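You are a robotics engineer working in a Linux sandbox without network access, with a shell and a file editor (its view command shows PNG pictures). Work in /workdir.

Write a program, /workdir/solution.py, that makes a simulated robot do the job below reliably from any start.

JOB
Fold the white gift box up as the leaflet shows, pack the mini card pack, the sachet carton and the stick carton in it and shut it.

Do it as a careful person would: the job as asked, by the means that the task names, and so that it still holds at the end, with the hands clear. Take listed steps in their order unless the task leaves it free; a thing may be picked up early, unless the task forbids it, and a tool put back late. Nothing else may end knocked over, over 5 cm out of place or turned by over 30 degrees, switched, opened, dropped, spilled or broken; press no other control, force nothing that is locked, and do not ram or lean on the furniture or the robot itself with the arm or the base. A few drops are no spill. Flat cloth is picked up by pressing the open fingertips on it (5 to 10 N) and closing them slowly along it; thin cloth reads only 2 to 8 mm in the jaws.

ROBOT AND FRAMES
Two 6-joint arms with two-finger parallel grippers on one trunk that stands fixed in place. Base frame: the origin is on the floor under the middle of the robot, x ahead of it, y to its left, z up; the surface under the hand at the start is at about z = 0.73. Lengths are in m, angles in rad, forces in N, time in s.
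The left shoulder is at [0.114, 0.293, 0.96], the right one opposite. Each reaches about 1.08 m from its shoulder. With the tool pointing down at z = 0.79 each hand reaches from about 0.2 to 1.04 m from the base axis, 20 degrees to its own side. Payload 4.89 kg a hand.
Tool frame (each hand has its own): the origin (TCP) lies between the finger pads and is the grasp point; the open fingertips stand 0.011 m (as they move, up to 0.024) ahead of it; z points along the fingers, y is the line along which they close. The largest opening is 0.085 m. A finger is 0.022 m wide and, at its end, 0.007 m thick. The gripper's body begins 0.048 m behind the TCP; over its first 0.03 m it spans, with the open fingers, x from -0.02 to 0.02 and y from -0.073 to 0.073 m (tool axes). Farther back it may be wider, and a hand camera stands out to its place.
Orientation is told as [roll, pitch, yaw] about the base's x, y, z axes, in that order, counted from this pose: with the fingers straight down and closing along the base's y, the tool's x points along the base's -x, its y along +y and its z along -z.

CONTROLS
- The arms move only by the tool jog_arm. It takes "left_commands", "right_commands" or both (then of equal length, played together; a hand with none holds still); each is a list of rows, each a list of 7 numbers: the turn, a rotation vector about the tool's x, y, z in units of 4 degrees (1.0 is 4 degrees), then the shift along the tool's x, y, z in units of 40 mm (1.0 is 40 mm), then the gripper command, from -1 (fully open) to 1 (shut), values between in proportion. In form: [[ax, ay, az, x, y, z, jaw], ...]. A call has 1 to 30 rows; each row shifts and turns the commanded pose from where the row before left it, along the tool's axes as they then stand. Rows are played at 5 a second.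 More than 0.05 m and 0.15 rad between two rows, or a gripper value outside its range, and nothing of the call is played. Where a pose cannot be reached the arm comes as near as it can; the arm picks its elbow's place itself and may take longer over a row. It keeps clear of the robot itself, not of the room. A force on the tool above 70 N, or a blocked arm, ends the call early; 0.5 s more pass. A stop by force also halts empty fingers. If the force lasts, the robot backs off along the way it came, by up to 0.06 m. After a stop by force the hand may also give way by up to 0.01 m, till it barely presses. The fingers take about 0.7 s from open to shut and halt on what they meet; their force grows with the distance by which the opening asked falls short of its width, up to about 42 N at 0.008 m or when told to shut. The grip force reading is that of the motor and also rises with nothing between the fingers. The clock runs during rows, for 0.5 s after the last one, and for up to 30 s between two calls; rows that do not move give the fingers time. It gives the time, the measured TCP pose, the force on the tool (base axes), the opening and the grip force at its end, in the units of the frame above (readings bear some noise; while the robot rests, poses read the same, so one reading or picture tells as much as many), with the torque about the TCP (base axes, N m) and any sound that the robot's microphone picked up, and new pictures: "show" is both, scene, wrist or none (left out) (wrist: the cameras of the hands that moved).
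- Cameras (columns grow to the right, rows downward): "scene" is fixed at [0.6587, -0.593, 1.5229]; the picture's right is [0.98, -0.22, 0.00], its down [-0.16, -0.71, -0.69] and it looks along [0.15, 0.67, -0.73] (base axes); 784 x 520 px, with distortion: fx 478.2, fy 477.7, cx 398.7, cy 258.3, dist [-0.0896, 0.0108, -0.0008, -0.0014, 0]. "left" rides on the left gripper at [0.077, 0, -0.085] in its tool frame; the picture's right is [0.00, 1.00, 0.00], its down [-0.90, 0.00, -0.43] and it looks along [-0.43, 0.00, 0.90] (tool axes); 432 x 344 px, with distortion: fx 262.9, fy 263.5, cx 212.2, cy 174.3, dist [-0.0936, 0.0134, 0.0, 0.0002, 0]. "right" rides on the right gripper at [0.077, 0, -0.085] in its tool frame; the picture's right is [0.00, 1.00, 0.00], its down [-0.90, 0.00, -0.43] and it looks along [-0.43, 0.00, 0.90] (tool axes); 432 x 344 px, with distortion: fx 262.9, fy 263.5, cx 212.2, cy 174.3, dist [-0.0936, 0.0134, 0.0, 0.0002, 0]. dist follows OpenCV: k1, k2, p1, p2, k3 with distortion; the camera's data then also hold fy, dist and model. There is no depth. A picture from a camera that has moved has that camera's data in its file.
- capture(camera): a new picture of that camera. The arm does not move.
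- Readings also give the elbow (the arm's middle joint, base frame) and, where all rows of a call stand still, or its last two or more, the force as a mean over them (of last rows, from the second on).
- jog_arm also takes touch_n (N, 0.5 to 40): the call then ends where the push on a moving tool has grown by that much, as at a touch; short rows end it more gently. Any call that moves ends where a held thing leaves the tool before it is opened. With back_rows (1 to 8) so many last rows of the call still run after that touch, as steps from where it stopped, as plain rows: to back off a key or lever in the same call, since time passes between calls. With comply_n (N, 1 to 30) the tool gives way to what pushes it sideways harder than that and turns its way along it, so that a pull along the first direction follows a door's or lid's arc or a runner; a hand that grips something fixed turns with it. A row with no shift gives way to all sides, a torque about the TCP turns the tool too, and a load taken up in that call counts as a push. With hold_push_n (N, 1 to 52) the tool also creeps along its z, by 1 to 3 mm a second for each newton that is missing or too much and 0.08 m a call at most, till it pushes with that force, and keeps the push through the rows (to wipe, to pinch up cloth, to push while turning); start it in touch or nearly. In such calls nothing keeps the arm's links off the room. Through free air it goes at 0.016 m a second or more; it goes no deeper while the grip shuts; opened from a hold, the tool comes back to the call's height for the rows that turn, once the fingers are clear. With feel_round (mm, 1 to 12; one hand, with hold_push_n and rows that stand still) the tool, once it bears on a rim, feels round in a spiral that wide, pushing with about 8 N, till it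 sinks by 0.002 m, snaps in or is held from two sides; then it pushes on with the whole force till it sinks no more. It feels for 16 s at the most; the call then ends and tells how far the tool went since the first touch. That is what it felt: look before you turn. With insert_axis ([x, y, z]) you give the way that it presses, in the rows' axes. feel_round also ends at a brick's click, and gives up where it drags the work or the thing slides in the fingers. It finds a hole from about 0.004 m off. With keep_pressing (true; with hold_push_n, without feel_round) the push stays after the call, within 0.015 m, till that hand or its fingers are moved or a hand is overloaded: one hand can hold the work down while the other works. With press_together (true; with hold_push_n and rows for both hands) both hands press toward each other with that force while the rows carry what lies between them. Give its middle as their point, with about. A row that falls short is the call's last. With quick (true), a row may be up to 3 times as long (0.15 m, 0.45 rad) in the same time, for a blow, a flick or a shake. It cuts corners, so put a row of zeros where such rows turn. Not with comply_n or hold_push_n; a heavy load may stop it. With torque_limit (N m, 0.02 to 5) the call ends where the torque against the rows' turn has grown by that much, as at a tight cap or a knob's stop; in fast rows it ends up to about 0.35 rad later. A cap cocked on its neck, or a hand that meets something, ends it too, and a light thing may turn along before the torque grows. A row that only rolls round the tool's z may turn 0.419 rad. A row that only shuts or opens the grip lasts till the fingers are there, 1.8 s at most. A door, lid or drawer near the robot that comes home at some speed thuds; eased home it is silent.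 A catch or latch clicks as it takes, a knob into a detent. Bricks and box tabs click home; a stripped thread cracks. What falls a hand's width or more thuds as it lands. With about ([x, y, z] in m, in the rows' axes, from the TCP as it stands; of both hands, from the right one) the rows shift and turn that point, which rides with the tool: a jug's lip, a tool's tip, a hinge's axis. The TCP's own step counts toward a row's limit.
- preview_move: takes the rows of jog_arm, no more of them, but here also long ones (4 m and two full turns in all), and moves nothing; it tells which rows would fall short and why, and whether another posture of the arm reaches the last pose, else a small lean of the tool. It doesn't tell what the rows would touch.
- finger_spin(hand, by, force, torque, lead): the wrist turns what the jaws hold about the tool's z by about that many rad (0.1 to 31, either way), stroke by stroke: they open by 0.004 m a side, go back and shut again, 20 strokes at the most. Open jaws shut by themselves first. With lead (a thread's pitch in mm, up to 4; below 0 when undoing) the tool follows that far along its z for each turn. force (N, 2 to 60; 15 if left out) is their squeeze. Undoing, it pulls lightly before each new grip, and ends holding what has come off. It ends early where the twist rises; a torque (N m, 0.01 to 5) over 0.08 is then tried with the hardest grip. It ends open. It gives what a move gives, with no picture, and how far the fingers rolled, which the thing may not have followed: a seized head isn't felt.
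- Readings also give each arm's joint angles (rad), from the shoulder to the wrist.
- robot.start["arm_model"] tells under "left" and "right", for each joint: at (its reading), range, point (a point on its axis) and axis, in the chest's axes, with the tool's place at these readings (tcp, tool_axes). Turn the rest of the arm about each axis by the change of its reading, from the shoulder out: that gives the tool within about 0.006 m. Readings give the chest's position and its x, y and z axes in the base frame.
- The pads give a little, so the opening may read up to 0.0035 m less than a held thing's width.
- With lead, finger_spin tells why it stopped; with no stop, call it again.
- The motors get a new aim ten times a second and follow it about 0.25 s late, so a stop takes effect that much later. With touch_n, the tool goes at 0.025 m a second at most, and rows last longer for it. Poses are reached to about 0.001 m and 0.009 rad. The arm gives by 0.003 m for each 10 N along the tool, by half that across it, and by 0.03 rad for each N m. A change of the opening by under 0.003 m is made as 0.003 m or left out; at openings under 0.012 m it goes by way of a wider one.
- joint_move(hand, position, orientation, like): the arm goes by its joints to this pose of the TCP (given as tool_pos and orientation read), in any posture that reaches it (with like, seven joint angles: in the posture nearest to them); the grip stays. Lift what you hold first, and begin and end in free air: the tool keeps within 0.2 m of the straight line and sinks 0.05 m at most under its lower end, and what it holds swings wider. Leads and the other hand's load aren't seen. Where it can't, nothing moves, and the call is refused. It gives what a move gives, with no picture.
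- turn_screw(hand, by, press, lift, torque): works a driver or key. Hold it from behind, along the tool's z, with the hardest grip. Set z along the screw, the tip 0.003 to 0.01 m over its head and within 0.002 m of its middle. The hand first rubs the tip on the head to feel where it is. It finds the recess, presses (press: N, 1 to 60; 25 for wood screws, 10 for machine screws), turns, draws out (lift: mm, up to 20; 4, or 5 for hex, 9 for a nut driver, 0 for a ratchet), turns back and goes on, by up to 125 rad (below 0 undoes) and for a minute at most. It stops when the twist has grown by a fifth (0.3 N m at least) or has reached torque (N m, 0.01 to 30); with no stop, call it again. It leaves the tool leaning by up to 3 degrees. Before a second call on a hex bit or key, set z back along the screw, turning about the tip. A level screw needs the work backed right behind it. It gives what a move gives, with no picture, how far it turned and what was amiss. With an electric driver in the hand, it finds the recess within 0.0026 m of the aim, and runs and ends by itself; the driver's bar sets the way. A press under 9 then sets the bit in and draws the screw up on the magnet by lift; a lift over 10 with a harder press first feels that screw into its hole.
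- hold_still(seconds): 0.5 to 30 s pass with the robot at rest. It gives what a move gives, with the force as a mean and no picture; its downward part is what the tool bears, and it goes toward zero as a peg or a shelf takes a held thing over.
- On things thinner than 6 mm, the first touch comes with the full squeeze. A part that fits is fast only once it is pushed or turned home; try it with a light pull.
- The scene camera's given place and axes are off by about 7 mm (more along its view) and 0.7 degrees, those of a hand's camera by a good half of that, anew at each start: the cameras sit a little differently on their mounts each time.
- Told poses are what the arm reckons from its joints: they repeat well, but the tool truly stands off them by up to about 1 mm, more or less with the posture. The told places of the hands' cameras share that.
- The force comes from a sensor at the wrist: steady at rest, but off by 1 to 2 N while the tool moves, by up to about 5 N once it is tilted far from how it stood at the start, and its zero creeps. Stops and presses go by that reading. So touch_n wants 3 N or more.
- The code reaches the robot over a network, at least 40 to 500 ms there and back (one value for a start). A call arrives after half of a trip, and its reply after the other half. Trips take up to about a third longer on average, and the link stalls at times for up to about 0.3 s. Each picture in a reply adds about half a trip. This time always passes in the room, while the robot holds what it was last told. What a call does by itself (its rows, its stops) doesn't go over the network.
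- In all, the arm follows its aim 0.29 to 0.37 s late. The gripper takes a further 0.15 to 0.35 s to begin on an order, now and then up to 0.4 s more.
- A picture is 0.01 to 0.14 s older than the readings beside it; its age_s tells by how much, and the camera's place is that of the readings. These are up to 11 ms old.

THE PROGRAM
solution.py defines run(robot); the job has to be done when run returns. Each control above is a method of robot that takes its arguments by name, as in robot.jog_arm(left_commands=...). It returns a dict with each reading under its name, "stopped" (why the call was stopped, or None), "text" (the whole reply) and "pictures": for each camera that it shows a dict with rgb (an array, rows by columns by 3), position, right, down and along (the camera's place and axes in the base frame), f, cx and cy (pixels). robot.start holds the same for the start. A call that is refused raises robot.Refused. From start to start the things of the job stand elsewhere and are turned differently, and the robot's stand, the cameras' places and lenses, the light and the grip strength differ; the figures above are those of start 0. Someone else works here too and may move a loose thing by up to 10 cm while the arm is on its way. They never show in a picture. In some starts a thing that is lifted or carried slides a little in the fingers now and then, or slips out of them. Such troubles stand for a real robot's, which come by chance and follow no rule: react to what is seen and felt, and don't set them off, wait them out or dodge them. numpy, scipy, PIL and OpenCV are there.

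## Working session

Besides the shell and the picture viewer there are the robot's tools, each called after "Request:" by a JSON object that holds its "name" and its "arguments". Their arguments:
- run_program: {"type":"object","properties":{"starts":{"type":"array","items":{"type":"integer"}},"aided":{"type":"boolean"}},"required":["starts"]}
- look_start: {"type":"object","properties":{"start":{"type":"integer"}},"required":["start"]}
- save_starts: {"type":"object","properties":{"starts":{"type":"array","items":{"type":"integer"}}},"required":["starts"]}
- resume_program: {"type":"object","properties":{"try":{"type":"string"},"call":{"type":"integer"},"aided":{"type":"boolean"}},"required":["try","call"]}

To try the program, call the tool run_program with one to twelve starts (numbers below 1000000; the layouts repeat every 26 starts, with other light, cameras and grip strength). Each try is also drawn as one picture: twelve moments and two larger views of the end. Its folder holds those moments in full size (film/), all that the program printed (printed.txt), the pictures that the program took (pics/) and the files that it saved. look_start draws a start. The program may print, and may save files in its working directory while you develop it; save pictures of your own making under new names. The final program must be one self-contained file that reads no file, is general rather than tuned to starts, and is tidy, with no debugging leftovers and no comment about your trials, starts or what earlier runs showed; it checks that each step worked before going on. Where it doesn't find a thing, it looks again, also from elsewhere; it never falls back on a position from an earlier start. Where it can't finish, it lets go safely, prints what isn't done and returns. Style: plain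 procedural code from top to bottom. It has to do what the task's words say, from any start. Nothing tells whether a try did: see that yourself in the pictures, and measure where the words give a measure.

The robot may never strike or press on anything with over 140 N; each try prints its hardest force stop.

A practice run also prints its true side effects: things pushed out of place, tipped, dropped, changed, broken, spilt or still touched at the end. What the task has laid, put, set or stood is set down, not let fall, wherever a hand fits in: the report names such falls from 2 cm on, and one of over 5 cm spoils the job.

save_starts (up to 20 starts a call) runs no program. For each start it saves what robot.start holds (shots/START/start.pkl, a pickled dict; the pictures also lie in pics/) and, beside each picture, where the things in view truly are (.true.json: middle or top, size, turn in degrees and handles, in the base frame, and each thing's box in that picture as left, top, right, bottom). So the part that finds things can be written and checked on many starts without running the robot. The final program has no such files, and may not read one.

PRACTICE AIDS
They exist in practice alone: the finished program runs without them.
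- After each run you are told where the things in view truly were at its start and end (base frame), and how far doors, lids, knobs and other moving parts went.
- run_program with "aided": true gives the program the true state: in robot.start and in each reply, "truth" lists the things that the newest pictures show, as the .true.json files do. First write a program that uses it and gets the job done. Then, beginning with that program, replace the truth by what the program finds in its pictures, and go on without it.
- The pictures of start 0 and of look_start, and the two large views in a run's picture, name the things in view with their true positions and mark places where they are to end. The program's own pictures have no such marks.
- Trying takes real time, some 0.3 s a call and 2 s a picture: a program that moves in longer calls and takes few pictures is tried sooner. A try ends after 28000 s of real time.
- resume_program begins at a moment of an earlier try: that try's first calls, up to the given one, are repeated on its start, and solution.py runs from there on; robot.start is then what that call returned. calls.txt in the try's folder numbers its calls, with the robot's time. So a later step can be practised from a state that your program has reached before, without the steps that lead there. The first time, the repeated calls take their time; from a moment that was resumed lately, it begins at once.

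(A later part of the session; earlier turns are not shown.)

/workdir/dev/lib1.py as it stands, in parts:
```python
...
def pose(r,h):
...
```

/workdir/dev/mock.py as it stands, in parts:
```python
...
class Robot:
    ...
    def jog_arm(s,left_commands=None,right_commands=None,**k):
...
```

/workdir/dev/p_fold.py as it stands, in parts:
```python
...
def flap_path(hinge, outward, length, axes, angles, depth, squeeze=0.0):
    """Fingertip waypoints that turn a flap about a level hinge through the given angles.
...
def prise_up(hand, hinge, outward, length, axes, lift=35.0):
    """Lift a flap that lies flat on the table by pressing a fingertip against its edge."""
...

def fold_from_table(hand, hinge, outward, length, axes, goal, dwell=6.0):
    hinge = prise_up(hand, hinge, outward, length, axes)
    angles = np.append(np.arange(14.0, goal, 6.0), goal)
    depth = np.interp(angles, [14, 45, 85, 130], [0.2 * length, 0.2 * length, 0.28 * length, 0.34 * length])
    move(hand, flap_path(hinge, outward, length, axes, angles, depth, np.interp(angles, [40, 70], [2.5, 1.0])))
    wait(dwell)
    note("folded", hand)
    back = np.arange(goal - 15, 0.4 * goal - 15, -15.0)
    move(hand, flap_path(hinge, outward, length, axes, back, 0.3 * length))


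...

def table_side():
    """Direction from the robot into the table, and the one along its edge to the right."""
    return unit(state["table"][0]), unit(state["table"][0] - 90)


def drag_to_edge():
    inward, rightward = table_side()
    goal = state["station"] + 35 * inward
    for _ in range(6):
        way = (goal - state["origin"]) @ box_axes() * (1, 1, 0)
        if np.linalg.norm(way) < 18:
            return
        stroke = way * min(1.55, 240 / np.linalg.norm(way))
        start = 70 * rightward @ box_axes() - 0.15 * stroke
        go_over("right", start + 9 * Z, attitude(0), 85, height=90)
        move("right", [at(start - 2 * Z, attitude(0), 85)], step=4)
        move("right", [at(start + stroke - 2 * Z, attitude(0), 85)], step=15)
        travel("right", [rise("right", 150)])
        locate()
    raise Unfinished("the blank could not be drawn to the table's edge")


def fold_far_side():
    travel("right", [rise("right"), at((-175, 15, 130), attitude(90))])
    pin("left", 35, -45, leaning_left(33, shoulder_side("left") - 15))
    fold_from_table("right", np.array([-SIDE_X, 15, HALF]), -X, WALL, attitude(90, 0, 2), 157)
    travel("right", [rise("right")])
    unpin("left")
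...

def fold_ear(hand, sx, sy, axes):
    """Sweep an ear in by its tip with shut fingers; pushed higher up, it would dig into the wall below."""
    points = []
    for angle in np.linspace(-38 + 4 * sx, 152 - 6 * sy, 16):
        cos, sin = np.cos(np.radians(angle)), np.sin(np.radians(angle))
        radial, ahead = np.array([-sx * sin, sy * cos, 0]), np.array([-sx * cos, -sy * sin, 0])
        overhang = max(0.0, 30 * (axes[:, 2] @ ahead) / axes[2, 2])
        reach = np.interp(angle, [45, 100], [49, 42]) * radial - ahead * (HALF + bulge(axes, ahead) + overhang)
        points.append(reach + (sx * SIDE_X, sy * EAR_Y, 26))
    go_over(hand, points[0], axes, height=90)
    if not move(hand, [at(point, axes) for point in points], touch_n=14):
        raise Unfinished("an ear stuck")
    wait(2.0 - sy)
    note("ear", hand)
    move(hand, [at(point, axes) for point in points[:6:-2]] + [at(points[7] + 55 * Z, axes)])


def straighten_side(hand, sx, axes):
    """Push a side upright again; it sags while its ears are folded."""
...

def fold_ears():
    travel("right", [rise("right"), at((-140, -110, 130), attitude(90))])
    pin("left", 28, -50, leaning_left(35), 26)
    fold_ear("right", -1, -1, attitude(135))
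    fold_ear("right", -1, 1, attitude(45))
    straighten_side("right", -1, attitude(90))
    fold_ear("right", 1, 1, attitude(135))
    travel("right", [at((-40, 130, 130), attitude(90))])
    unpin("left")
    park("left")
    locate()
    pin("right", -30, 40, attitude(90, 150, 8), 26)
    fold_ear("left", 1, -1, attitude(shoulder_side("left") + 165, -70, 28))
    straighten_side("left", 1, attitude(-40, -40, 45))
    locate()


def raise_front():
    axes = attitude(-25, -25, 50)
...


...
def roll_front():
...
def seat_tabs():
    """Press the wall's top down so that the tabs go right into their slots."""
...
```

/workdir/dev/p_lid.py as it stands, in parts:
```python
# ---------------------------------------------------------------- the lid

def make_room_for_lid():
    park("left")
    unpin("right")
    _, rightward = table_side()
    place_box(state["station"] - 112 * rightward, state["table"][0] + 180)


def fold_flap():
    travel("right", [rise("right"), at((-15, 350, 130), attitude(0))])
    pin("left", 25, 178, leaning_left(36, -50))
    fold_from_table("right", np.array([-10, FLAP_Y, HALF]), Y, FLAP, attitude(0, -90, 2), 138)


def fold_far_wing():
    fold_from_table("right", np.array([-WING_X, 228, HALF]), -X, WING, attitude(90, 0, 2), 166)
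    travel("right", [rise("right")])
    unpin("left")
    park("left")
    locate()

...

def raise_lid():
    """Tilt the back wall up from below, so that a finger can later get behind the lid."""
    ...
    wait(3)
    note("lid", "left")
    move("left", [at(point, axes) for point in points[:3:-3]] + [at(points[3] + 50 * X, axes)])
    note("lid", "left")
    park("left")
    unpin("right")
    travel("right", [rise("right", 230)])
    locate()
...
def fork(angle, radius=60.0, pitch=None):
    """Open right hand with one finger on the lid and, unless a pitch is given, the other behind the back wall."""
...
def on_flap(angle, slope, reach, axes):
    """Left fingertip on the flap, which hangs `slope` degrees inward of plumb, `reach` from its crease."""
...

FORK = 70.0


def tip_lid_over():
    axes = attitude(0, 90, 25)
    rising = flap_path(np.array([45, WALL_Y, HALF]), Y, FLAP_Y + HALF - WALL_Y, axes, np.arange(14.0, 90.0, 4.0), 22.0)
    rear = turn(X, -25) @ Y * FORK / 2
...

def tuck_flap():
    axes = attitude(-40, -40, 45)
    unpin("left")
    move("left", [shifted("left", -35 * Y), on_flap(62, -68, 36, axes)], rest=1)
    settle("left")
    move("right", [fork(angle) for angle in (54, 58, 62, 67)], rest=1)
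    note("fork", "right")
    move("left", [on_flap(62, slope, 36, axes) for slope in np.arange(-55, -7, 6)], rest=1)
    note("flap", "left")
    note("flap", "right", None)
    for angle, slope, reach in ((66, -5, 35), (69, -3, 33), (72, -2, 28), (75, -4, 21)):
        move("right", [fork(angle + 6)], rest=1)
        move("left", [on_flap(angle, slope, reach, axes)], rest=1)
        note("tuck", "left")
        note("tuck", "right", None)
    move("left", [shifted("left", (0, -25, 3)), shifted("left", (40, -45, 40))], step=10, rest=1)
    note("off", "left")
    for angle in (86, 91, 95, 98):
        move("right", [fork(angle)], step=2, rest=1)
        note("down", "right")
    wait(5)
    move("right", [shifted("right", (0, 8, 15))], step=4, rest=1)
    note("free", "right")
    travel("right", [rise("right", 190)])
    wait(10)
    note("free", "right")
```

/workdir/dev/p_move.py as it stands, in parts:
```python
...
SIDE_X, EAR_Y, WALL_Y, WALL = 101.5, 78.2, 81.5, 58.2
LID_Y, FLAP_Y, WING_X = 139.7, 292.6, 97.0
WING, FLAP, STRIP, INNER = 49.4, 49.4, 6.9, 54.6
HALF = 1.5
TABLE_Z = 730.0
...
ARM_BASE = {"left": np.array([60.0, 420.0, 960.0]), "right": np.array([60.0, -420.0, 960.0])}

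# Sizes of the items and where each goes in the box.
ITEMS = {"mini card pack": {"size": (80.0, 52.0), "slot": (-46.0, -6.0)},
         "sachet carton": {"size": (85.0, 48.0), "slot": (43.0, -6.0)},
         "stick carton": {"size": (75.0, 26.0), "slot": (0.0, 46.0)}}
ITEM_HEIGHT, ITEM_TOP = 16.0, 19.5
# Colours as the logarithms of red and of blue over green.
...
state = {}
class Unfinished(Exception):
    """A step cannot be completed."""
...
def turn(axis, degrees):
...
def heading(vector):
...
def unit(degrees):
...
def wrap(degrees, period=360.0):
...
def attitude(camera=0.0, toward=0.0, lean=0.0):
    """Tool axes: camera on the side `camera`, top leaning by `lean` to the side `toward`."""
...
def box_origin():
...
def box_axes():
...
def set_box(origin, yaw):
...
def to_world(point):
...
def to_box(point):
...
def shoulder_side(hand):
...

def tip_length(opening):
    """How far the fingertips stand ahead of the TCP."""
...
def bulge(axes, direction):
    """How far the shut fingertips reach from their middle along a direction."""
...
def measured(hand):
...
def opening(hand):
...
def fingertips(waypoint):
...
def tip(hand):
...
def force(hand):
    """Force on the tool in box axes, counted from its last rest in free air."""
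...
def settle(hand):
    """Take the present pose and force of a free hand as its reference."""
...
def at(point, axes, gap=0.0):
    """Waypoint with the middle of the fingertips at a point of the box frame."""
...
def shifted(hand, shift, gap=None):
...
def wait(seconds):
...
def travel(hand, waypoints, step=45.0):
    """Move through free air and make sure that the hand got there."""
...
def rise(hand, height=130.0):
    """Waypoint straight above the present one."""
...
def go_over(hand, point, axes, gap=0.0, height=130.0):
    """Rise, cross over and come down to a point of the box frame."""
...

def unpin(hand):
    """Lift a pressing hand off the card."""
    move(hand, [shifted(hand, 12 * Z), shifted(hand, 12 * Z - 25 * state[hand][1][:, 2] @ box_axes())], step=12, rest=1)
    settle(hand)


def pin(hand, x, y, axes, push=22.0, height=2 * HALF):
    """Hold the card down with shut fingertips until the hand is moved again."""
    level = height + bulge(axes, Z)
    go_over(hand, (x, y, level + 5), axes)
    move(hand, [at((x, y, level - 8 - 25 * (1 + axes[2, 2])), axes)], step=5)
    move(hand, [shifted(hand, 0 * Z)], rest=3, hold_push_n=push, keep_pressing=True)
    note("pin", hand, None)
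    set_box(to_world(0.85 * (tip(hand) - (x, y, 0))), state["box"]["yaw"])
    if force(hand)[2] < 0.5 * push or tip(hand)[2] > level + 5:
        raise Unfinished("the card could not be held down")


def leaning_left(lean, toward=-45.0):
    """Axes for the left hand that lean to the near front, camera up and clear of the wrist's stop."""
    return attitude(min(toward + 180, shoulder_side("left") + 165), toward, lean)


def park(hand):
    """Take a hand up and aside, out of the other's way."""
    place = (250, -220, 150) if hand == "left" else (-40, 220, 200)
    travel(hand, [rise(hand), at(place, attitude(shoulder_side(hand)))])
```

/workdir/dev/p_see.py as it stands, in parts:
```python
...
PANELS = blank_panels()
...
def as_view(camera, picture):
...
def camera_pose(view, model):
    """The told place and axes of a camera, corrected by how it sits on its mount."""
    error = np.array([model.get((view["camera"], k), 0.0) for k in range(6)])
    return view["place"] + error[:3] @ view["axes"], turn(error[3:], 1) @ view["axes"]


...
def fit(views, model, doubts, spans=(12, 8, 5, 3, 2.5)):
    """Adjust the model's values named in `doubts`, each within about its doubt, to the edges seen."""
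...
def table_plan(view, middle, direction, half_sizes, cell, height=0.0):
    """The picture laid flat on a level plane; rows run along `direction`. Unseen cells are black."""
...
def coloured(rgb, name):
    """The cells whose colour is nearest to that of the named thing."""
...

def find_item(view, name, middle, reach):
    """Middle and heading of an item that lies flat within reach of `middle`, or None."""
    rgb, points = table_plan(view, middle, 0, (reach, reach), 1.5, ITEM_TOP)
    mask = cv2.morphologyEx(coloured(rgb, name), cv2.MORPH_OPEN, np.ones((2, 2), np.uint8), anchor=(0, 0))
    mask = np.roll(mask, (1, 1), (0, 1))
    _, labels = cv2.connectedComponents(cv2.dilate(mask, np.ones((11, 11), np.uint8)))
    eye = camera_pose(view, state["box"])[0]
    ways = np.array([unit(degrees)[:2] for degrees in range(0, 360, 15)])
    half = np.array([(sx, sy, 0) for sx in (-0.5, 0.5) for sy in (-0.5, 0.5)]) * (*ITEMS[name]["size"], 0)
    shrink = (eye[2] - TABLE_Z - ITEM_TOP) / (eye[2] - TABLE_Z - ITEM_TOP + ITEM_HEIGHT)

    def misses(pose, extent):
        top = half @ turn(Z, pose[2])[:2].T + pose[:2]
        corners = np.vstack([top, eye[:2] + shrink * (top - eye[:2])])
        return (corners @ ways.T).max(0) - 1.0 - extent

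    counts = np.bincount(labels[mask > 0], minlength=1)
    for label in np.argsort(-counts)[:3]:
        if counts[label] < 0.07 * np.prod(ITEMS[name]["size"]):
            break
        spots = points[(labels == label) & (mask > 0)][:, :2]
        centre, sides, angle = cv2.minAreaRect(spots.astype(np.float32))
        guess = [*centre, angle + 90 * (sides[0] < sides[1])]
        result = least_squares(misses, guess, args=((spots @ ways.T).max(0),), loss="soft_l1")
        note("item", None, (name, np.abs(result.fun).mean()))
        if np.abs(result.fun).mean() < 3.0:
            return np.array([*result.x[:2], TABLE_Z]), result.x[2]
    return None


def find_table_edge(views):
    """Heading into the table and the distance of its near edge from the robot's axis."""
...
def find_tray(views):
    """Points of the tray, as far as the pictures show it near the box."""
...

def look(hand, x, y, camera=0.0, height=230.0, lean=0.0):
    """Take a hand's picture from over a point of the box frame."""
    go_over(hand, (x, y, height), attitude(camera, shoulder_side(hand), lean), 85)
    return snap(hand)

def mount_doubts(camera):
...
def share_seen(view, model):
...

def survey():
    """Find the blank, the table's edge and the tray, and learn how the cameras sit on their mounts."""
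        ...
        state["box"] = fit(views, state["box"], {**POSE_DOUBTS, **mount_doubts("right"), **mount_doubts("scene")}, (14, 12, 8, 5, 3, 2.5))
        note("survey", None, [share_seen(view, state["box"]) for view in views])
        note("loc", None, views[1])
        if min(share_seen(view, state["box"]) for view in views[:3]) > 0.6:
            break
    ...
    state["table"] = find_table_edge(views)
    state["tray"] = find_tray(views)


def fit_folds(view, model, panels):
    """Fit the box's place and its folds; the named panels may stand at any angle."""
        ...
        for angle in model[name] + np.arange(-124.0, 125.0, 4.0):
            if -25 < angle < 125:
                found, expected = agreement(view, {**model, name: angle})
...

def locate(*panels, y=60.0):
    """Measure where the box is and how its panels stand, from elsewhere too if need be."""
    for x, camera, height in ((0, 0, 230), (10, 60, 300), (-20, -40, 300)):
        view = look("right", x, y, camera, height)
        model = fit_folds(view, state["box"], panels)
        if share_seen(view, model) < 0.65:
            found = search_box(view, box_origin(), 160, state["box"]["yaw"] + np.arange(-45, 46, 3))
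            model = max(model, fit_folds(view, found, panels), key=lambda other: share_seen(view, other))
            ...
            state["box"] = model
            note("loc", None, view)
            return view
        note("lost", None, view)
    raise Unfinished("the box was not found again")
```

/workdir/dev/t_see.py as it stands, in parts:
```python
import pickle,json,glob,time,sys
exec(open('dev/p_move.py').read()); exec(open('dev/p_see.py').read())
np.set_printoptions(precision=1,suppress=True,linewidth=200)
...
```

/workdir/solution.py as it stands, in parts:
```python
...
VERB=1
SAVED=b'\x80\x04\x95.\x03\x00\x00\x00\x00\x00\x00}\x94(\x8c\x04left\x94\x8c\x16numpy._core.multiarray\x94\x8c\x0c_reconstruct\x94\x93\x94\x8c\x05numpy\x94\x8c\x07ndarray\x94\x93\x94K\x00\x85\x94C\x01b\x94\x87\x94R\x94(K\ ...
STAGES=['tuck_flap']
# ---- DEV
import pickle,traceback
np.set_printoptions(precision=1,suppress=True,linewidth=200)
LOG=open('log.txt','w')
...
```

```bash
cd /workdir
python - <<'E'
import re
s=open('dev/p_move.py').read()
s=s.replace('''# Sizes of the items and where each goes in the box.
ITEMS = {"mini card pack": {"size": (80.0, 52.0), "slot": (-46.0, -6.0)},
         "sachet carton": {"size": (85.0, 48.0), "slot": (43.0, -6.0)},
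         "stick carton": {"size": (75.0, 26.0), "slot": (0.0, 46.0)}}
''','''FORK = 70.0

# Length and width of each item, and where it goes in the box.
SIZES = {"mini card pack": (80.0, 52.0), "sachet carton": (85.0, 48.0), "stick carton": (75.0, 26.0)}
SLOTS = {"mini card pack": (-46.0, -4.0), "sachet carton": (43.0, -4.0), "stick carton": (0.0, 48.0)}
''')
s=s.replace('''def tip_length(opening):''','''def stretch(hand, point):
    """Level distance of a point from a shoulder."""
    return float(np.linalg.norm((point - ARM_BASE[hand])[:2]))


def tip_length(opening):''')
s=s[:s.index('def unpin(hand):')]+'''def unpin(hand):
    """Lift a hand off the card and draw it back along its fingers."""
    move(hand, [shifted(hand, 12 * Z), shifted(hand, 12 * Z - 25 * state[hand][1][:, 2] @ box_axes())], step=12, rest=1)
    settle(hand)


def pin(hand, x, y, axes, push=22.0, height=2 * HALF):
    """Hold the card down with shut fingertips until the hand is moved again."""
    level = height + bulge(axes, Z)
    state["pinning"] = hand
    go_over(hand, (x, y, level + 5), axes)
    move(hand, [at((x, y, level - 8 - 25 * (1 + axes[2, 2])), axes)], step=5)
    move(hand, [shifted(hand, 0 * Z)], rest=3, hold_push_n=push, keep_pressing=True)
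    note("pin", hand, None)
    set_box(to_world(0.85 * (tip(hand) - (x, y, 0))), state["box"]["yaw"])
    if force(hand)[2] < 0.5 * push or tip(hand)[2] > level + 5:
        raise Unfinished("the card could not be held down")


def leaning_left(lean, toward=-45.0):
    """Axes for the left hand that lean to the near front, camera up and clear of the wrist's stop."""
    return attitude(min(toward + 180, shoulder_side("left") + 165), toward, lean)


def stow(hand):
    """Take a hand back in front of its own shoulder."""
    home = ARM_BASE[hand] + 400 * X
    if np.linalg.norm(measured(hand)[0] - home) > 10:
        travel(hand, [rise(hand), (home, attitude(180), state[hand + "_gap"])])


def clear_hands():
    """Lift both hands off the work, the holding one last, and take the left one aside."""
    for hand in sorted(ARM_BASE, key=lambda name: name == state.get("pinning")):
        if tip(hand)[2] > 125:
            continue
        unpin(hand)
        aside = [at((250, -220, 150), attitude(shoulder_side(hand)))] if hand == "left" else []
        travel(hand, [rise(hand, 150), *aside])
'''
open('dev/p_move.py','w').write(s)

s=open('dev/p_see.py').read()
a=s.index('def find_item('); b=s.index('def find_table_edge')
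s=s[:a]+'''def find_item(view, name, middle, reach):
    """Middle and heading of an item within reach of `middle`, and how badly its outline fits; or None."""
    cell = 1.0 if reach < 300 else 2.0
    rgb, points = table_plan(view, middle, 0, (reach, reach), cell, ITEM_TOP)
    mask = cv2.morphologyEx(coloured(rgb, name), cv2.MORPH_OPEN, np.ones((3, 3), np.uint8))
    _, labels = cv2.connectedComponents(cv2.dilate(mask, np.ones((int(16 / cell),) * 2, np.uint8)))
    counts = np.bincount(labels[mask > 0], minlength=1)
    if counts.max() * cell ** 2 < 0.12 * np.prod(SIZES[name]):
        return None
    spots = points[(labels == counts.argmax()) & (coloured(rgb, name) > 0)][:, :2]
    eye = camera_pose(view, state["box"])[0]
    ways = np.array([unit(degrees)[:2] for degrees in range(0, 360, 15)])
    extent = np.percentile(spots @ ways.T, 99.9, axis=0)
    shrink = (eye[2] - TABLE_Z - ITEM_TOP) / (eye[2] - TABLE_Z - ITEM_TOP + ITEM_HEIGHT)

    def misses(pose):
        top = corners_of(name, pose[2])[:, :2] + pose[:2]
        outline = np.vstack([top, eye[:2] + shrink * (top - eye[:2])])
        return (outline @ ways.T).max(0) - 2.0 - extent

    centre, sides, angle = cv2.minAreaRect(spots.astype(np.float32))
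    result = least_squares(misses, [*centre, angle + 90 * (sides[0] < sides[1])], loss="soft_l1")
    found = np.array([*result.x[:2], TABLE_Z]), result.x[2], np.abs(result.fun).mean()
    note("item", None, (name, found, view))
    return found


'''+s[b:]
s=s.replace('''def find_item(''','''def corners_of(name, yaw):
    return np.array([(sx, sy, 0) for sx in (-0.5, 0.5) for sy in (-0.5, 0.5)]) * (*SIZES[name], 0) @ turn(Z, yaw).T


def find_item(''',1)
s=s.replace('''    """Take a hand's picture from over a point of the box frame."""
    go_over(hand, (x, y, height), attitude(camera, shoulder_side(hand), lean), 85)
''','''    """Take a hand's picture from over a point of the box frame, or from as near to it as the arm reaches."""
    spot = to_world((x, y, 0))
    spot += (ARM_BASE[hand] - spot) * max(0.0, 1 - np.interp(height, [130, 300], [890, 825]) / stretch(hand, spot))
    go_over(hand, (*to_box(spot)[:2], height), attitude(camera), 85)
''').replace('height=230.0, lean=0.0','height=230.0')
s=s.replace('if -25 < angle < 125','if -50 < angle < 125')
s=s.replace('''def locate(*panels, y=60.0):''','''def locate(*panels, y=60.0, hand="right"):''').replace('view = look("right", x, y, camera, height)','view = look(hand, x, y, camera, height)')
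s=s.replace('''    for x, camera, height in ((0, 0, 230), (10, 60, 300), (-20, -40, 300)):
''','''    for x, camera, height in ((0, 0, 230), (10, 60, 300), (-20, -40, 300)):
''').replace('''        model = fit_folds(view, state["box"], panels)
''','''        model = fit_folds(view, state["box"], panels)
        note("fit", None, (view, panels, model))
''').replace('''            note("loc", None, view)
            return view
        note("lost", None, view)
''','''            return view
''').replace('''        note("survey", None, [share_seen(view, state["box"]) for view in views])
        note("loc", None, views[1])
''','''        note("survey", None, views)
''').replace('''    state["tray"] = find_tray(views)
''','''    state["station"] = choose_station(find_tray(views))
''').replace('''def survey():''','''def table_side():
    """Direction from the robot into the table, and the one along its edge to the right."""
    return unit(state["table"][0]), unit(state["table"][0] - 90)


def working_yaw():
    """Square to the table's edge, or with the lid turned away where it would come too near the right shoulder."""
    room = state["table"][1] - ARM_BASE["right"] @ table_side()[0]
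    return state["table"][0] + 180 + np.interp(room, [280, 420], [16, 0])


def choose_station(tray):
    """A place at the table's edge that both arms reach well and where the blank stays clear of the tray."""
    inward, rightward = table_side()
    for along in np.arange(np.interp(state["table"][0], [-45, 0], [-150, 120]), 200, 10.0):
        station = (state["table"][1] + 65) * inward + along * rightward + TABLE_Z * Z
        touched = 0
        for origin, yaw in ((station, working_yaw()), (station + 35 * inward, state["box"]["yaw"]),
                            (0.7 * station + 0.3 * box_origin(), state["box"]["yaw"])):
            x, y, _ = ((tray - origin) @ turn(Z, yaw)).T
            touched += np.sum((y < 0) & ((np.abs(x) < 120) & (y > -224) | (np.abs(x) < 178) & (y > -158)))
        if touched < 4:
            break
    return station


def survey():''')
open('dev/p_see.py','w').write(s)

s=open('dev/p_fold.py').read()
a=s.index('def fold_from_table('); b=s.index('def fold_ear(')
s=s[:a]+'''def fold_from_table(name, hinge, outward, length, axes, goal):
    """With the right hand, prise a panel off the table, fold it past its place and hold it till the crease has set."""
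    angles = np.append(np.arange(14.0, goal, 6.0), goal)
    depth = np.interp(angles, [45, 85, 130], [0.2 * length, 0.28 * length, 0.34 * length])
    if state["box"][name] < 15:
        hinge = prise_up("right", hinge, outward, length, axes)
    else:
        go_over("right", hinge + (length + 18) * outward + 4 * Z, axes)
    move("right", flap_path(hinge, outward, length, axes, angles, depth, np.interp(angles, [40, 70], [2.5, 1.0])))
    wait(6)
    note("folded", "right")
    move("right", flap_path(hinge, outward, length, axes, np.arange(goal - 15, 0.4 * goal - 15, -15.0), 0.3 * length))


def fold_from_below(hinge, length, axes, goal):
    """With the left hand, do the same with a panel that stands out over the table's edge."""
    angles = np.append(np.arange(0.0, goal, 6.0), goal)
    path = flap_path(hinge, X, length, axes, angles, 0.3 * length, np.interp(angles, [0, 6], [-6, 1.0]))
    go_over("left", fingertips(path[0]) + 32 * X, axes)
    move("left", path)
    wait(6)
    note("folded", "left")
    move("left", flap_path(hinge, X, length, axes, np.arange(goal - 15, 0.4 * goal - 15, -15.0), 0.3 * length))


def carry_out(step, limits, y=0.0):
    """Do a step, then measure the named panels' angles; do it over, a little harder, while one is out of its limits."""
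    for attempt in range(3):
        before = {name: state["box"][name] for name in limits}
        try:
            step(attempt)
            state["box"].update({name: sum(limit) / 2 for name, limit in limits.items()})
        except Unfinished as trouble:
            print("Trouble:", trouble)
            state["box"].update(before)
        clear_hands()
        locate(*limits, y=y)
        amiss = [name for name, (low, high) in limits.items() if not low <= state["box"][name] <= high]
        note("amiss", None, amiss)
        if not amiss:
            return
    raise Unfinished("not in place: " + ", ".join(amiss))


def drag_to_edge():
    """Draw the blank to the table's edge under two fingertips."""
    inward, rightward = table_side()
    for _ in range(7):
        way = (state["station"] + 35 * inward - box_origin()) @ box_axes()
        if np.linalg.norm(way) < 18:
            return
        stroke = way * min(1.55, 240 / np.linalg.norm(way))
        start = 70 * rightward @ box_axes() - 0.15 * stroke
        while stretch("right", to_world(start)) > 895 and start[1] < 240:
            start += 5 * Y
        go_over("right", start + 9 * Z, attitude(0), 85, height=90)
        move("right", [at(start - 2 * Z, attitude(0), 85)], step=4)
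        move("right", [at(start + stroke - 2 * Z, attitude(0), 85)], step=15)
        note("drag", "right", None)
        locate()
    raise Unfinished("the blank could not be drawn to the table's edge")


def fold_far_side(attempt):
    travel("right", [rise("right"), at((-175, 15, 130), attitude(90))])
    pin("left", 35, -45, leaning_left(33, shoulder_side("left") - 15))
    fold_from_table("far side", np.array([-SIDE_X, 15, HALF]), -X, WALL, attitude(90, 0, 2), 157 + 5 * attempt)


def place_box(origin, yaw):
    """Pinch the far side and slide the box to a new place."""
    axes, grip = attitude(90), np.array([-SIDE_X, 20, 38])
    for _ in range(3):
        go_over("right", grip, axes, 50)
        move("right", [at(grip, axes, 25), at(grip, axes)], rest=3)
        note("pinched", "right", None)
        begin, begin_yaw, path = box_origin(), state["box"]["yaw"], []
        for share in np.linspace(0.1, 1, 10):
            set_box(begin + share * (origin - begin), begin_yaw + share * wrap(yaw - begin_yaw))
            path.append(at(grip, axes))
        move("right", path, step=20, rest=1)
        move("right", [shifted("right", 0 * X, 50)], rest=3)
        locate("far side")
        if np.linalg.norm(box_origin() - origin) < 10 and abs(wrap(state["box"]["yaw"] - yaw)) < 5:
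            return
    raise Unfinished("the box could not be slid to its place")


def fold_near_side(attempt):
    pin("right", -35, 35, attitude(90))
    fold_from_below(np.array([SIDE_X, -35, HALF]), WALL, attitude(-40, -40, 45), 164 + 5 * attempt)


def fold_sides():
    drag_to_edge()
    carry_out(fold_far_side, {"far side": (83, 95), "far front ear": (-60, 30), "far back ear": (-60, 30)})
    place_box(state["station"], working_yaw())
    carry_out(fold_near_side, {"near side": (82, 95), "near front ear": (-60, 30), "near back ear": (-60, 30)})


'''+s[b:]
a=s.index('def fold_ears('); b=s.index('def raise_front(')
s=s[:a]+'''def fold_three_ears(attempt):
    travel("right", [rise("right"), at((-140, -110, 130), attitude(90))])
    pin("left", 28, -50, leaning_left(35), 26)
    for name, sx, sy, camera in (("far front ear", -1, -1, 135), ("far back ear", -1, 1, 45), ("near back ear", 1, 1, 135)):
        if state["box"][name] < 68:
            fold_ear("right", sx, sy, attitude(camera))
    straighten_side("right", -1, attitude(90))


def fold_last_ear(attempt):
    pin("right", -30, 40, attitude(90, 150, 8), 26)
    if state["box"]["near front ear"] < 68:
        fold_ear("left", 1, -1, attitude(shoulder_side("left") + 165, -70, 28))
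    straighten_side("left", 1, attitude(-40, -40, 45))


def fold_ears():
    ear, side = (68, 100), (83, 95)
    carry_out(fold_three_ears, {"far side": side, "near side": (65, 100), "far front ear": ear, "far back ear": ear, "near back ear": ear})
    carry_out(fold_last_ear, {"near side": side, "near front ear": ear})


'''+s[b:]
s+='''

def lock_front(attempt):
    pin("right", -30, 40, attitude(90, 150, 8), 26)
    raise_front()
    roll_front()
    seat_tabs()


def fold_front():
    carry_out(lock_front, {"front wall": (84, 96), "wall top": (60, 120), "inner wall": (60, 120)})
'''
open('dev/p_fold.py','w').write(s)

s=open('dev/p_lid.py').read()
a=s.index('def raise_lid(')
s='''# ---------------------------------------------------------------- the lid

def fold_flap(attempt):
    """The flap is left springy: its rubbing on the front wall is what keeps the lid shut."""
    travel("right", [rise("right"), at((-15, 350, 130), attitude(0))])
    pin("left", 25, 178, leaning_left(36, -50))
    fold_from_table("flap", np.array([-10, FLAP_Y, HALF]), Y, FLAP, attitude(0, -90, 2), 136 + 5 * attempt)


def fold_far_wing(attempt):
    travel("right", [rise("right"), at((-160, 240, 130), attitude(90))])
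    pin("left", 25, 178, leaning_left(36, -50))
    fold_from_table("far wing", np.array([-WING_X, 228, HALF]), -X, WING, attitude(90, 0, 2), 163 + 5 * attempt)


def fold_near_wing(attempt):
    pin("right", -40, 205, attitude(90, 150, 8))
    fold_from_below(np.array([WING_X, 222, HALF]), WING, attitude(-62, -62, 46), 167 + 5 * attempt)


'''+s[a:]
s=s.replace('def raise_lid():','def raise_lid(attempt):').replace('''    note("lid", "left")
    park("left")
    unpin("right")
    travel("right", [rise("right", 230)])
    locate()
''','''

def fold_lid_panels():
    place_box(state["station"] - 112 * table_side()[1], state["table"][0] + 180)
    carry_out(fold_flap, {"flap": (62, 94)}, y=170)
    carry_out(fold_far_wing, {"far wing": (88, 104)}, y=130)
    carry_out(fold_near_wing, {"near wing": (88, 104)}, y=130)
    carry_out(raise_lid, {"back wall": (12, 36), "lid": (-6, 22)}, y=60)
''').replace('''FORK = 70.0


''','').replace('np.arange(14.0, 90.0, 4.0)','np.arange(18.0, 90.0, 4.0)')
a=s.index('def tuck_flap(')
s=s[:a]+'''def tuck_flap():
    """While the right hand brings the lid down, the left one keeps the flap inside the front wall."""
    axes = attitude(-40, -40, 45)
    move("left", [shifted("left", 12 * Z), shifted("left", (10, -45, 20)), on_flap(62, -68, 36, axes)], step=20, rest=1)
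    settle("left")
    move("right", [fork(angle) for angle in (54, 58, 63)], rest=1)
    note("fork", "right")
    move("left", [on_flap(62, slope, 36, axes) for slope in np.arange(-55, -7, 6)], rest=1)
    note("flap", "left")
    for angle, slope, reach in ((66, -5, 35), (69, -3, 33), (72, -2, 28), (75, -4, 21), (78, -12, 15)):
        move("right", [fork(angle + 2)], rest=1)
        move("left", [on_flap(angle, slope, reach, axes)], rest=1)
        note("tuck", "left")
    move("left", [shifted("left", (0, -25, 3)), shifted("left", (40, -45, 40))], step=10, rest=1)
    note("off", "left")
    move("right", [fork(angle) for angle in (86, 91, 95)], step=2, rest=1)
    note("down", "right")
    wait(5)
    move("right", [shifted("right", (0, 8, 15))], step=4, rest=1)
    travel("right", [rise("right", 220)])
    note("free", "right")


def close_lid(attempt):
    tip_lid_over()
    tuck_flap()


def push_onto_table(attempt):
    """Push the box by its near side till it no longer stands out over the table's edge."""
    inward, _ = table_side()
    way = state["table"][1] + SIDE_X + 20 - box_origin() @ inward
    axes = attitude(-20, -20, 45)
    start = np.array([SIDE_X + HALF + bulge(axes, X), 0, 22])
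    go_over("left", start + 15 * X, axes)
    move("left", [at(start - way * X, axes)], step=6, touch_n=12)
    set_box(to_world(tip("left") - start), state["box"]["yaw"])


def shut_box():
    shut = {"back wall": (82, 98), "lid": (84, 98)}
    carry_out(close_lid, shut)
    carry_out(push_onto_table, shut)
'''
open('dev/p_lid.py','w').write(s)
E
cat > dev/p_pack.py <<'E'
# ---------------------------------------------------------------- packing

def item_camera(hand, middle, yaw, period=180.0):
    """Of the headings along an item, the one nearest to the shoulder, in the box frame."""
    toward = heading(ARM_BASE[hand] - middle)
    return toward + wrap(yaw - toward, period) - state["box"]["yaw"]


def rough_place(hand, name):
    """Where an item's colour shows in a wide view, from the fixed camera or else from the hand."""
    for outlook in (None, (-150, -260), (0, 0), (-260, -60)):
        view = look(hand, *outlook, shoulder_side(hand), 300) if outlook else snap("scene")
        found = find_item(view, name, box_origin(), 700)
        if found and found[2] < 16:
            return found[0]
    raise Unfinished(f"the {name} was not found")


def spot_item(hand, name):
    """Middle and heading of an item, measured from close above it."""
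    for _ in range(3):
        middle, camera, height = rough_place(hand, name), shoulder_side(hand), 170
        for _ in range(3):
            found = find_item(look(hand, *to_box(middle)[:2], camera, height), name, middle, 200)
            if not found:
                break
            steady = np.linalg.norm(found[0] - middle) < 12 and height < 170
            middle, yaw, misfit = found
            if steady and misfit < 2.5:
                return middle, yaw
            camera, height = item_camera(hand, middle, yaw), 100
    raise Unfinished(f"the {name} could not be measured")


def draw_nearer(hand, name, middle, yaw):
    """Hook a fingertip behind an item that lies too far off to grasp, and draw it closer."""
    side = item_camera(hand, middle, yaw, 90.0)
    toward = heading(ARM_BASE[hand] - middle) - state["box"]["yaw"]
    half = (corners_of(name, yaw) @ box_axes() @ unit(side)).max()
    lean = np.clip((stretch(hand, middle) + half - 870) / 4.6, 0, 42)
    axes = attitude(side + 90 * np.sign(wrap(toward - side)), toward, lean)
    start = to_box(middle) - (half + bulge(axes, unit(side)) + 9) * unit(side) + (7 + bulge(axes, Z)) * Z
    pull = 9 + (stretch(hand, middle) - 890) / np.cos(np.radians(toward - side))
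    go_over(hand, start + 25 * Z, axes, height=90)
    if move(hand, [at(start, axes)], step=5, touch_n=6):
        move(hand, [at(start + pull * unit(side), axes)], step=10)
        move(hand, [shifted(hand, 8 * (Z - unit(side)))])
    note("drawn", hand, None)
    travel(hand, [rise(hand)])


def put_in(hand, name, middle, yaw):
    """Grasp an item across its width and set it down in its place in the box."""
    width = SIZES[name][1]
    camera = item_camera(hand, middle, yaw)
    toward = heading(ARM_BASE[hand] - middle) - state["box"]["yaw"]
    lean = max(0.0, (stretch(hand, middle) - 905) / 4.6)
    axes = attitude(camera, toward, lean)
    place, world_axes, _ = at(to_box(middle) + (7.5 + 0.5 * lean) * Z, axes, width)
    travel(hand, [(place + 30 * Z, world_axes, width + 20)])
    if not move(hand, [(place, world_axes, width + 20)], step=5, touch_n=6):
        raise Unfinished(f"the fingers met something beside the {name}")
    move(hand, [(place, world_axes, width - 5)], rest=4)
    note("grasp", hand, None)
    if abs(opening(hand) - width + 1.5) > 3:
        raise Unfinished(f"the {name} is not in the fingers")
    axes = attitude(0, 0, lean * np.cos(np.radians(toward - camera)))
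    slot, slot_axes, _ = at((*SLOTS[name], 7.0 + 0.5 * lean), axes, width)
    over = [(place + 72 * Z, world_axes, width - 5), (slot + 72 * Z, slot_axes, width - 5)]
    if not move(hand, over, step=25, rest=1, carrying=True):
        raise Unfinished(f"the {name} slipped out")
    settle(hand)
    move(hand, [(slot + 28 * Z, slot_axes, width - 5)], step=10, carrying=True)
    move(hand, [(slot - 2 * Z, slot_axes, width - 5)], step=3, carrying=True, touch_n=4)
    note("set", hand, None)
    move(hand, [shifted(hand, 0 * Z, width + 8)], rest=3)


def is_packed(name, found):
    """Lying flat in the box, clear of where the wings and the flap come down."""
    if not found or found[2] > 3.0:
        return False
    x, y, _ = to_box(found[0] + corners_of(name, found[1])).T
    return np.abs(x).max() < 92 and -62 < y.min() and y.max() < 76


def pack():
    tray = rough_place("right", "mini card pack")
    hand = min(ARM_BASE, key=lambda name: stretch(name, tray) + stretch(name, box_origin()))
    stow("left" if hand == "right" else "right")
    if hand == "left":
        views = [look(hand, 0, 20, camera, height) for camera, height in ((0, 230), (-70, 150))]
        state["box"] = fit(views, state["box"], mount_doubts(hand))
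        note("survey", None, views)
    order = sorted(SIZES, key=lambda name: stretch(hand, rough_place(hand, name)))
    for _ in range(12):
        view = locate(y=20, hand=hand)
        waiting = [name for name in order if not is_packed(name, find_item(view, name, box_origin(), 130))]
        if not waiting:
            break
        middle, yaw = spot_item(hand, waiting[0])
        try:
            (draw_nearer if stretch(hand, middle) > 922 else put_in)(hand, waiting[0], middle, yaw)
        except Unfinished as trouble:
            print("Trouble:", trouble)
            move(hand, [shifted(hand, 0 * Z, SIZES[waiting[0]][1] + 8)], rest=3)
        travel(hand, [rise(hand)])
    else:
        raise Unfinished("not packed: " + ", ".join(waiting))
    if hand == "left":
        stow(hand)
E
cat > dev/harness.py <<'E'
# ---- DEV
import pickle,traceback,time,builtins
np.set_printoptions(precision=1,suppress=True,linewidth=200)
LOG=open('log.txt','w'); FITS=[]
def log(*a): builtins.print(*a,file=LOG,flush=True)
def print(*a): log('PRINT',*a)
NAMES={'side':'side','ear':'ear'}
def mine(k): return k.replace('right','near').replace('left','far').replace('lid wing','wing').replace('lid flap','flap')
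def short(k): return ''.join(w[0] for w in k.split()) if k not in('flap','far wing') else {'flap':'fl','far wing':'fwg'}[k]
REF={'':(0,0),'near side':(130.6,0),'far side':(-130.6,0),'lid':(0,216.3),'back wall':(0,110.8),'front wall':(0,-110.7),'flap':(0,317.3),'inner wall':(0,-174.9)}
def things(r):
    t=r.get('truth') or []
    if isinstance(t,dict): t=t['things']
    return {mine(x['name'].replace('white gift box','').strip()):x for x in t}
def angles(r): return ' '.join(short(k)+':%.0f'%v['now'] for k,v in things(r).items() if 'now' in v and abs(v['now'])>0.9)
def truth_pose(T):
    A=[];B=[]
    if '' not in T: return None
    for k,v in REF.items():
        if k in T and abs(T[k].get('now',0))<1 and T[k]['centre'][2]<0.7325: A.append(v);B.append(T[k]['centre'][:2])
    if len(A)<2: return np.r_[np.array(T['']['centre'][:2])*1000,730],T['']['yaw']
    A=np.array(A,float);B=np.array(B)*1000
    yaw=np.degrees(np.angle(np.sum(((B-B.mean(0))@[1,1j])*np.conj((A-A.mean(0))@[1,1j]))))
    return np.r_[B.mean(0)-turn(Z,yaw)[:2,:2]@A.mean(0),730],yaw
def peek():
    h=state['robot']; return h.jog_arm(left_commands=[[0]*6+[float(np.clip(1-state['left_gap']/42.5,-1,1))]],right_commands=[[0]*6+[float(np.clip(1-state['right_gap']/42.5,-1,1))]],show='both')
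def snap(camera):
    r=state['robot'].capture(camera=camera); v=as_view(camera,r['pictures'][camera]); v['T']=things(r); return v
def slim(v): return {**{k:x for k,x in v.items() if k!='card'},'rgb':v['rgb'].astype(np.uint8)}
def versus(T,m,panels=()):
    p=truth_pose(T); o=''
    if p: o='err %s %.1f'%((((m['x'],m['y'],730)-p[0])@turn(Z,m['yaw']))[:2],wrap(m['yaw']-p[1]))
    for k in PANELS:
        t=T.get(k,{}).get('now')
        if k in panels or (t is not None and abs(t-m[k])>5): o+=' %s:%.0f/%s'%(short(k),m[k],'?' if t is None else '%.0f'%t)
    return o
def keep(*a): FITS.append(a); pickle.dump(a,open('fit%03d.pkl'%len(FITS),'wb')); return len(FITS)
def note(tag,hand,cam='scene'):
    r=state['reply']
    if hand is None:
        b=state['box']
        if tag=='fit':
            v,panels,m=cam; n=keep(tag,slim(v),panels,dict(b),m)
            log(f" fit{n} t{r['time']:.0f} moved",to_box((m['x'],m['y'],730))[:2],'%.1f'%wrap(m['yaw']-b['yaw']),'sh%.2f'%share_seen(v,m),versus(v.get('T',{}),m,panels))
        elif tag=='survey':
            n=keep(tag,[slim(v) for v in cam],dict(b)); log(f' survey{n}',box_origin()[:2],'%.0f'%b['yaw'],np.round([share_seen(v,b) for v in cam],2).tolist(),versus(cam[0].get('T',{}),b))
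        elif tag=='item':
            name,f,v=cam; t=v.get('T',{}).get(name)
            if not any(x[0]=='item' and np.array_equal(x[1]['place'],v['place']) and v['camera']!='scene' for x in FITS[-1:]): keep(tag,slim(v),name,dict(b))
            log(f' item{len(FITS)}',name[:4],v['camera'][0],to_box(f[0])[:2].round(),'r%.1f'%f[2],*(['err',(f[0]-1000*np.array(t['centre']))[:2],'%.0f'%wrap(f[1]-t['yaw'],180),'z%.0f'%(t['centre'][2]*1000)] if t else []))
        elif tag=='amiss':
            if cam: log(' AMISS',cam)
        else: log(' '+tag,np.round(cam,2).tolist())
        return
    e=(measured(hand)[0]-state[hand][0])@box_axes(); a=''
    if cam and VERB: a=angles(state['robot'].capture(camera=hand))
    if VERB or tag in QUIET: log(f"{tag} {hand[0]} t{r['time']:.0f}",tip(hand).round(),'e',e,'F',force(hand).round(),'w%.1f'%opening(hand),a)
QUIET={'grasp','set','seat','pinch'}
_move=move
def move(hand,waypoints,*a,**k):
    ok=_move(hand,waypoints,*a,**k); r=state['reply']
    snd=[l[:80] for l in r['text'].split('\n') if 'sound' in l or 'heard' in l]
    if snd: log('   ',*snd)
    if not ok: log('   stop',hand[0],tip(hand).round(),'F',force(hand).round(),r['stopped'][:70])
    return ok
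def run(robot):
    robot_start=robot.start; t0=time.time()
    state.update(pickle.loads(SAVED) if SAVED else {}); state['robot']=robot; state['reply']=robot.start
    if not SAVED:
        for h in('left','right'): settle(h); state[h+'_gap']=85.
    try:
        for s in STAGES:
            log('==',s,'t%.0f'%state['reply']['time'],time.strftime('%H:%M:%S'),'cpu%.0f'%time.process_time()); globals()[s]()
            if s=='survey': log(' station n%.0f s%.0f'%tuple(state['station']@v for v in table_side()),'from s%.0f'%(box_origin()@table_side()[1]))
            wait(0.5); r=state['reply']
            pickle.dump((r['time'],{k:v for k,v in state.items() if k not in('robot','reply')}),open(s+'.pkl','wb'))
        log('DONE t%.0f'%r['time'],time.strftime('%H:%M:%S'))
    except Exception as e:
        log('FAIL',repr(e)[:200],[f'{f.name}:{f.lineno}' for f in traceback.extract_tb(e.__traceback__)][1:])
        for h in('left','right'): log(h,tip(h),'e',(measured(h)[0]-state[h][0])@box_axes(),'F',force(h),'q',np.degrees(state['reply'][h+'_joint angles']).round())
        log(state['reply']['text'][:200].split('\n')[0]); log(angles(peek()))
E
cat > dev/last <<'E'
cd /workdir; for d in $(ls -d runs/* | tail -${1:-1}); do echo "#### $d"; cat $d/log.txt | sed 's/  */ /g; s/\[ /[/g; s/ \]/]/g; s/\. / /g; s/\.\]/]/g' | grep -E "${2:-.}" | cut -c1-${3:-170}; done
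E
dev/mk survey,drag_to_edge v=0
```

```text
(no output)
```

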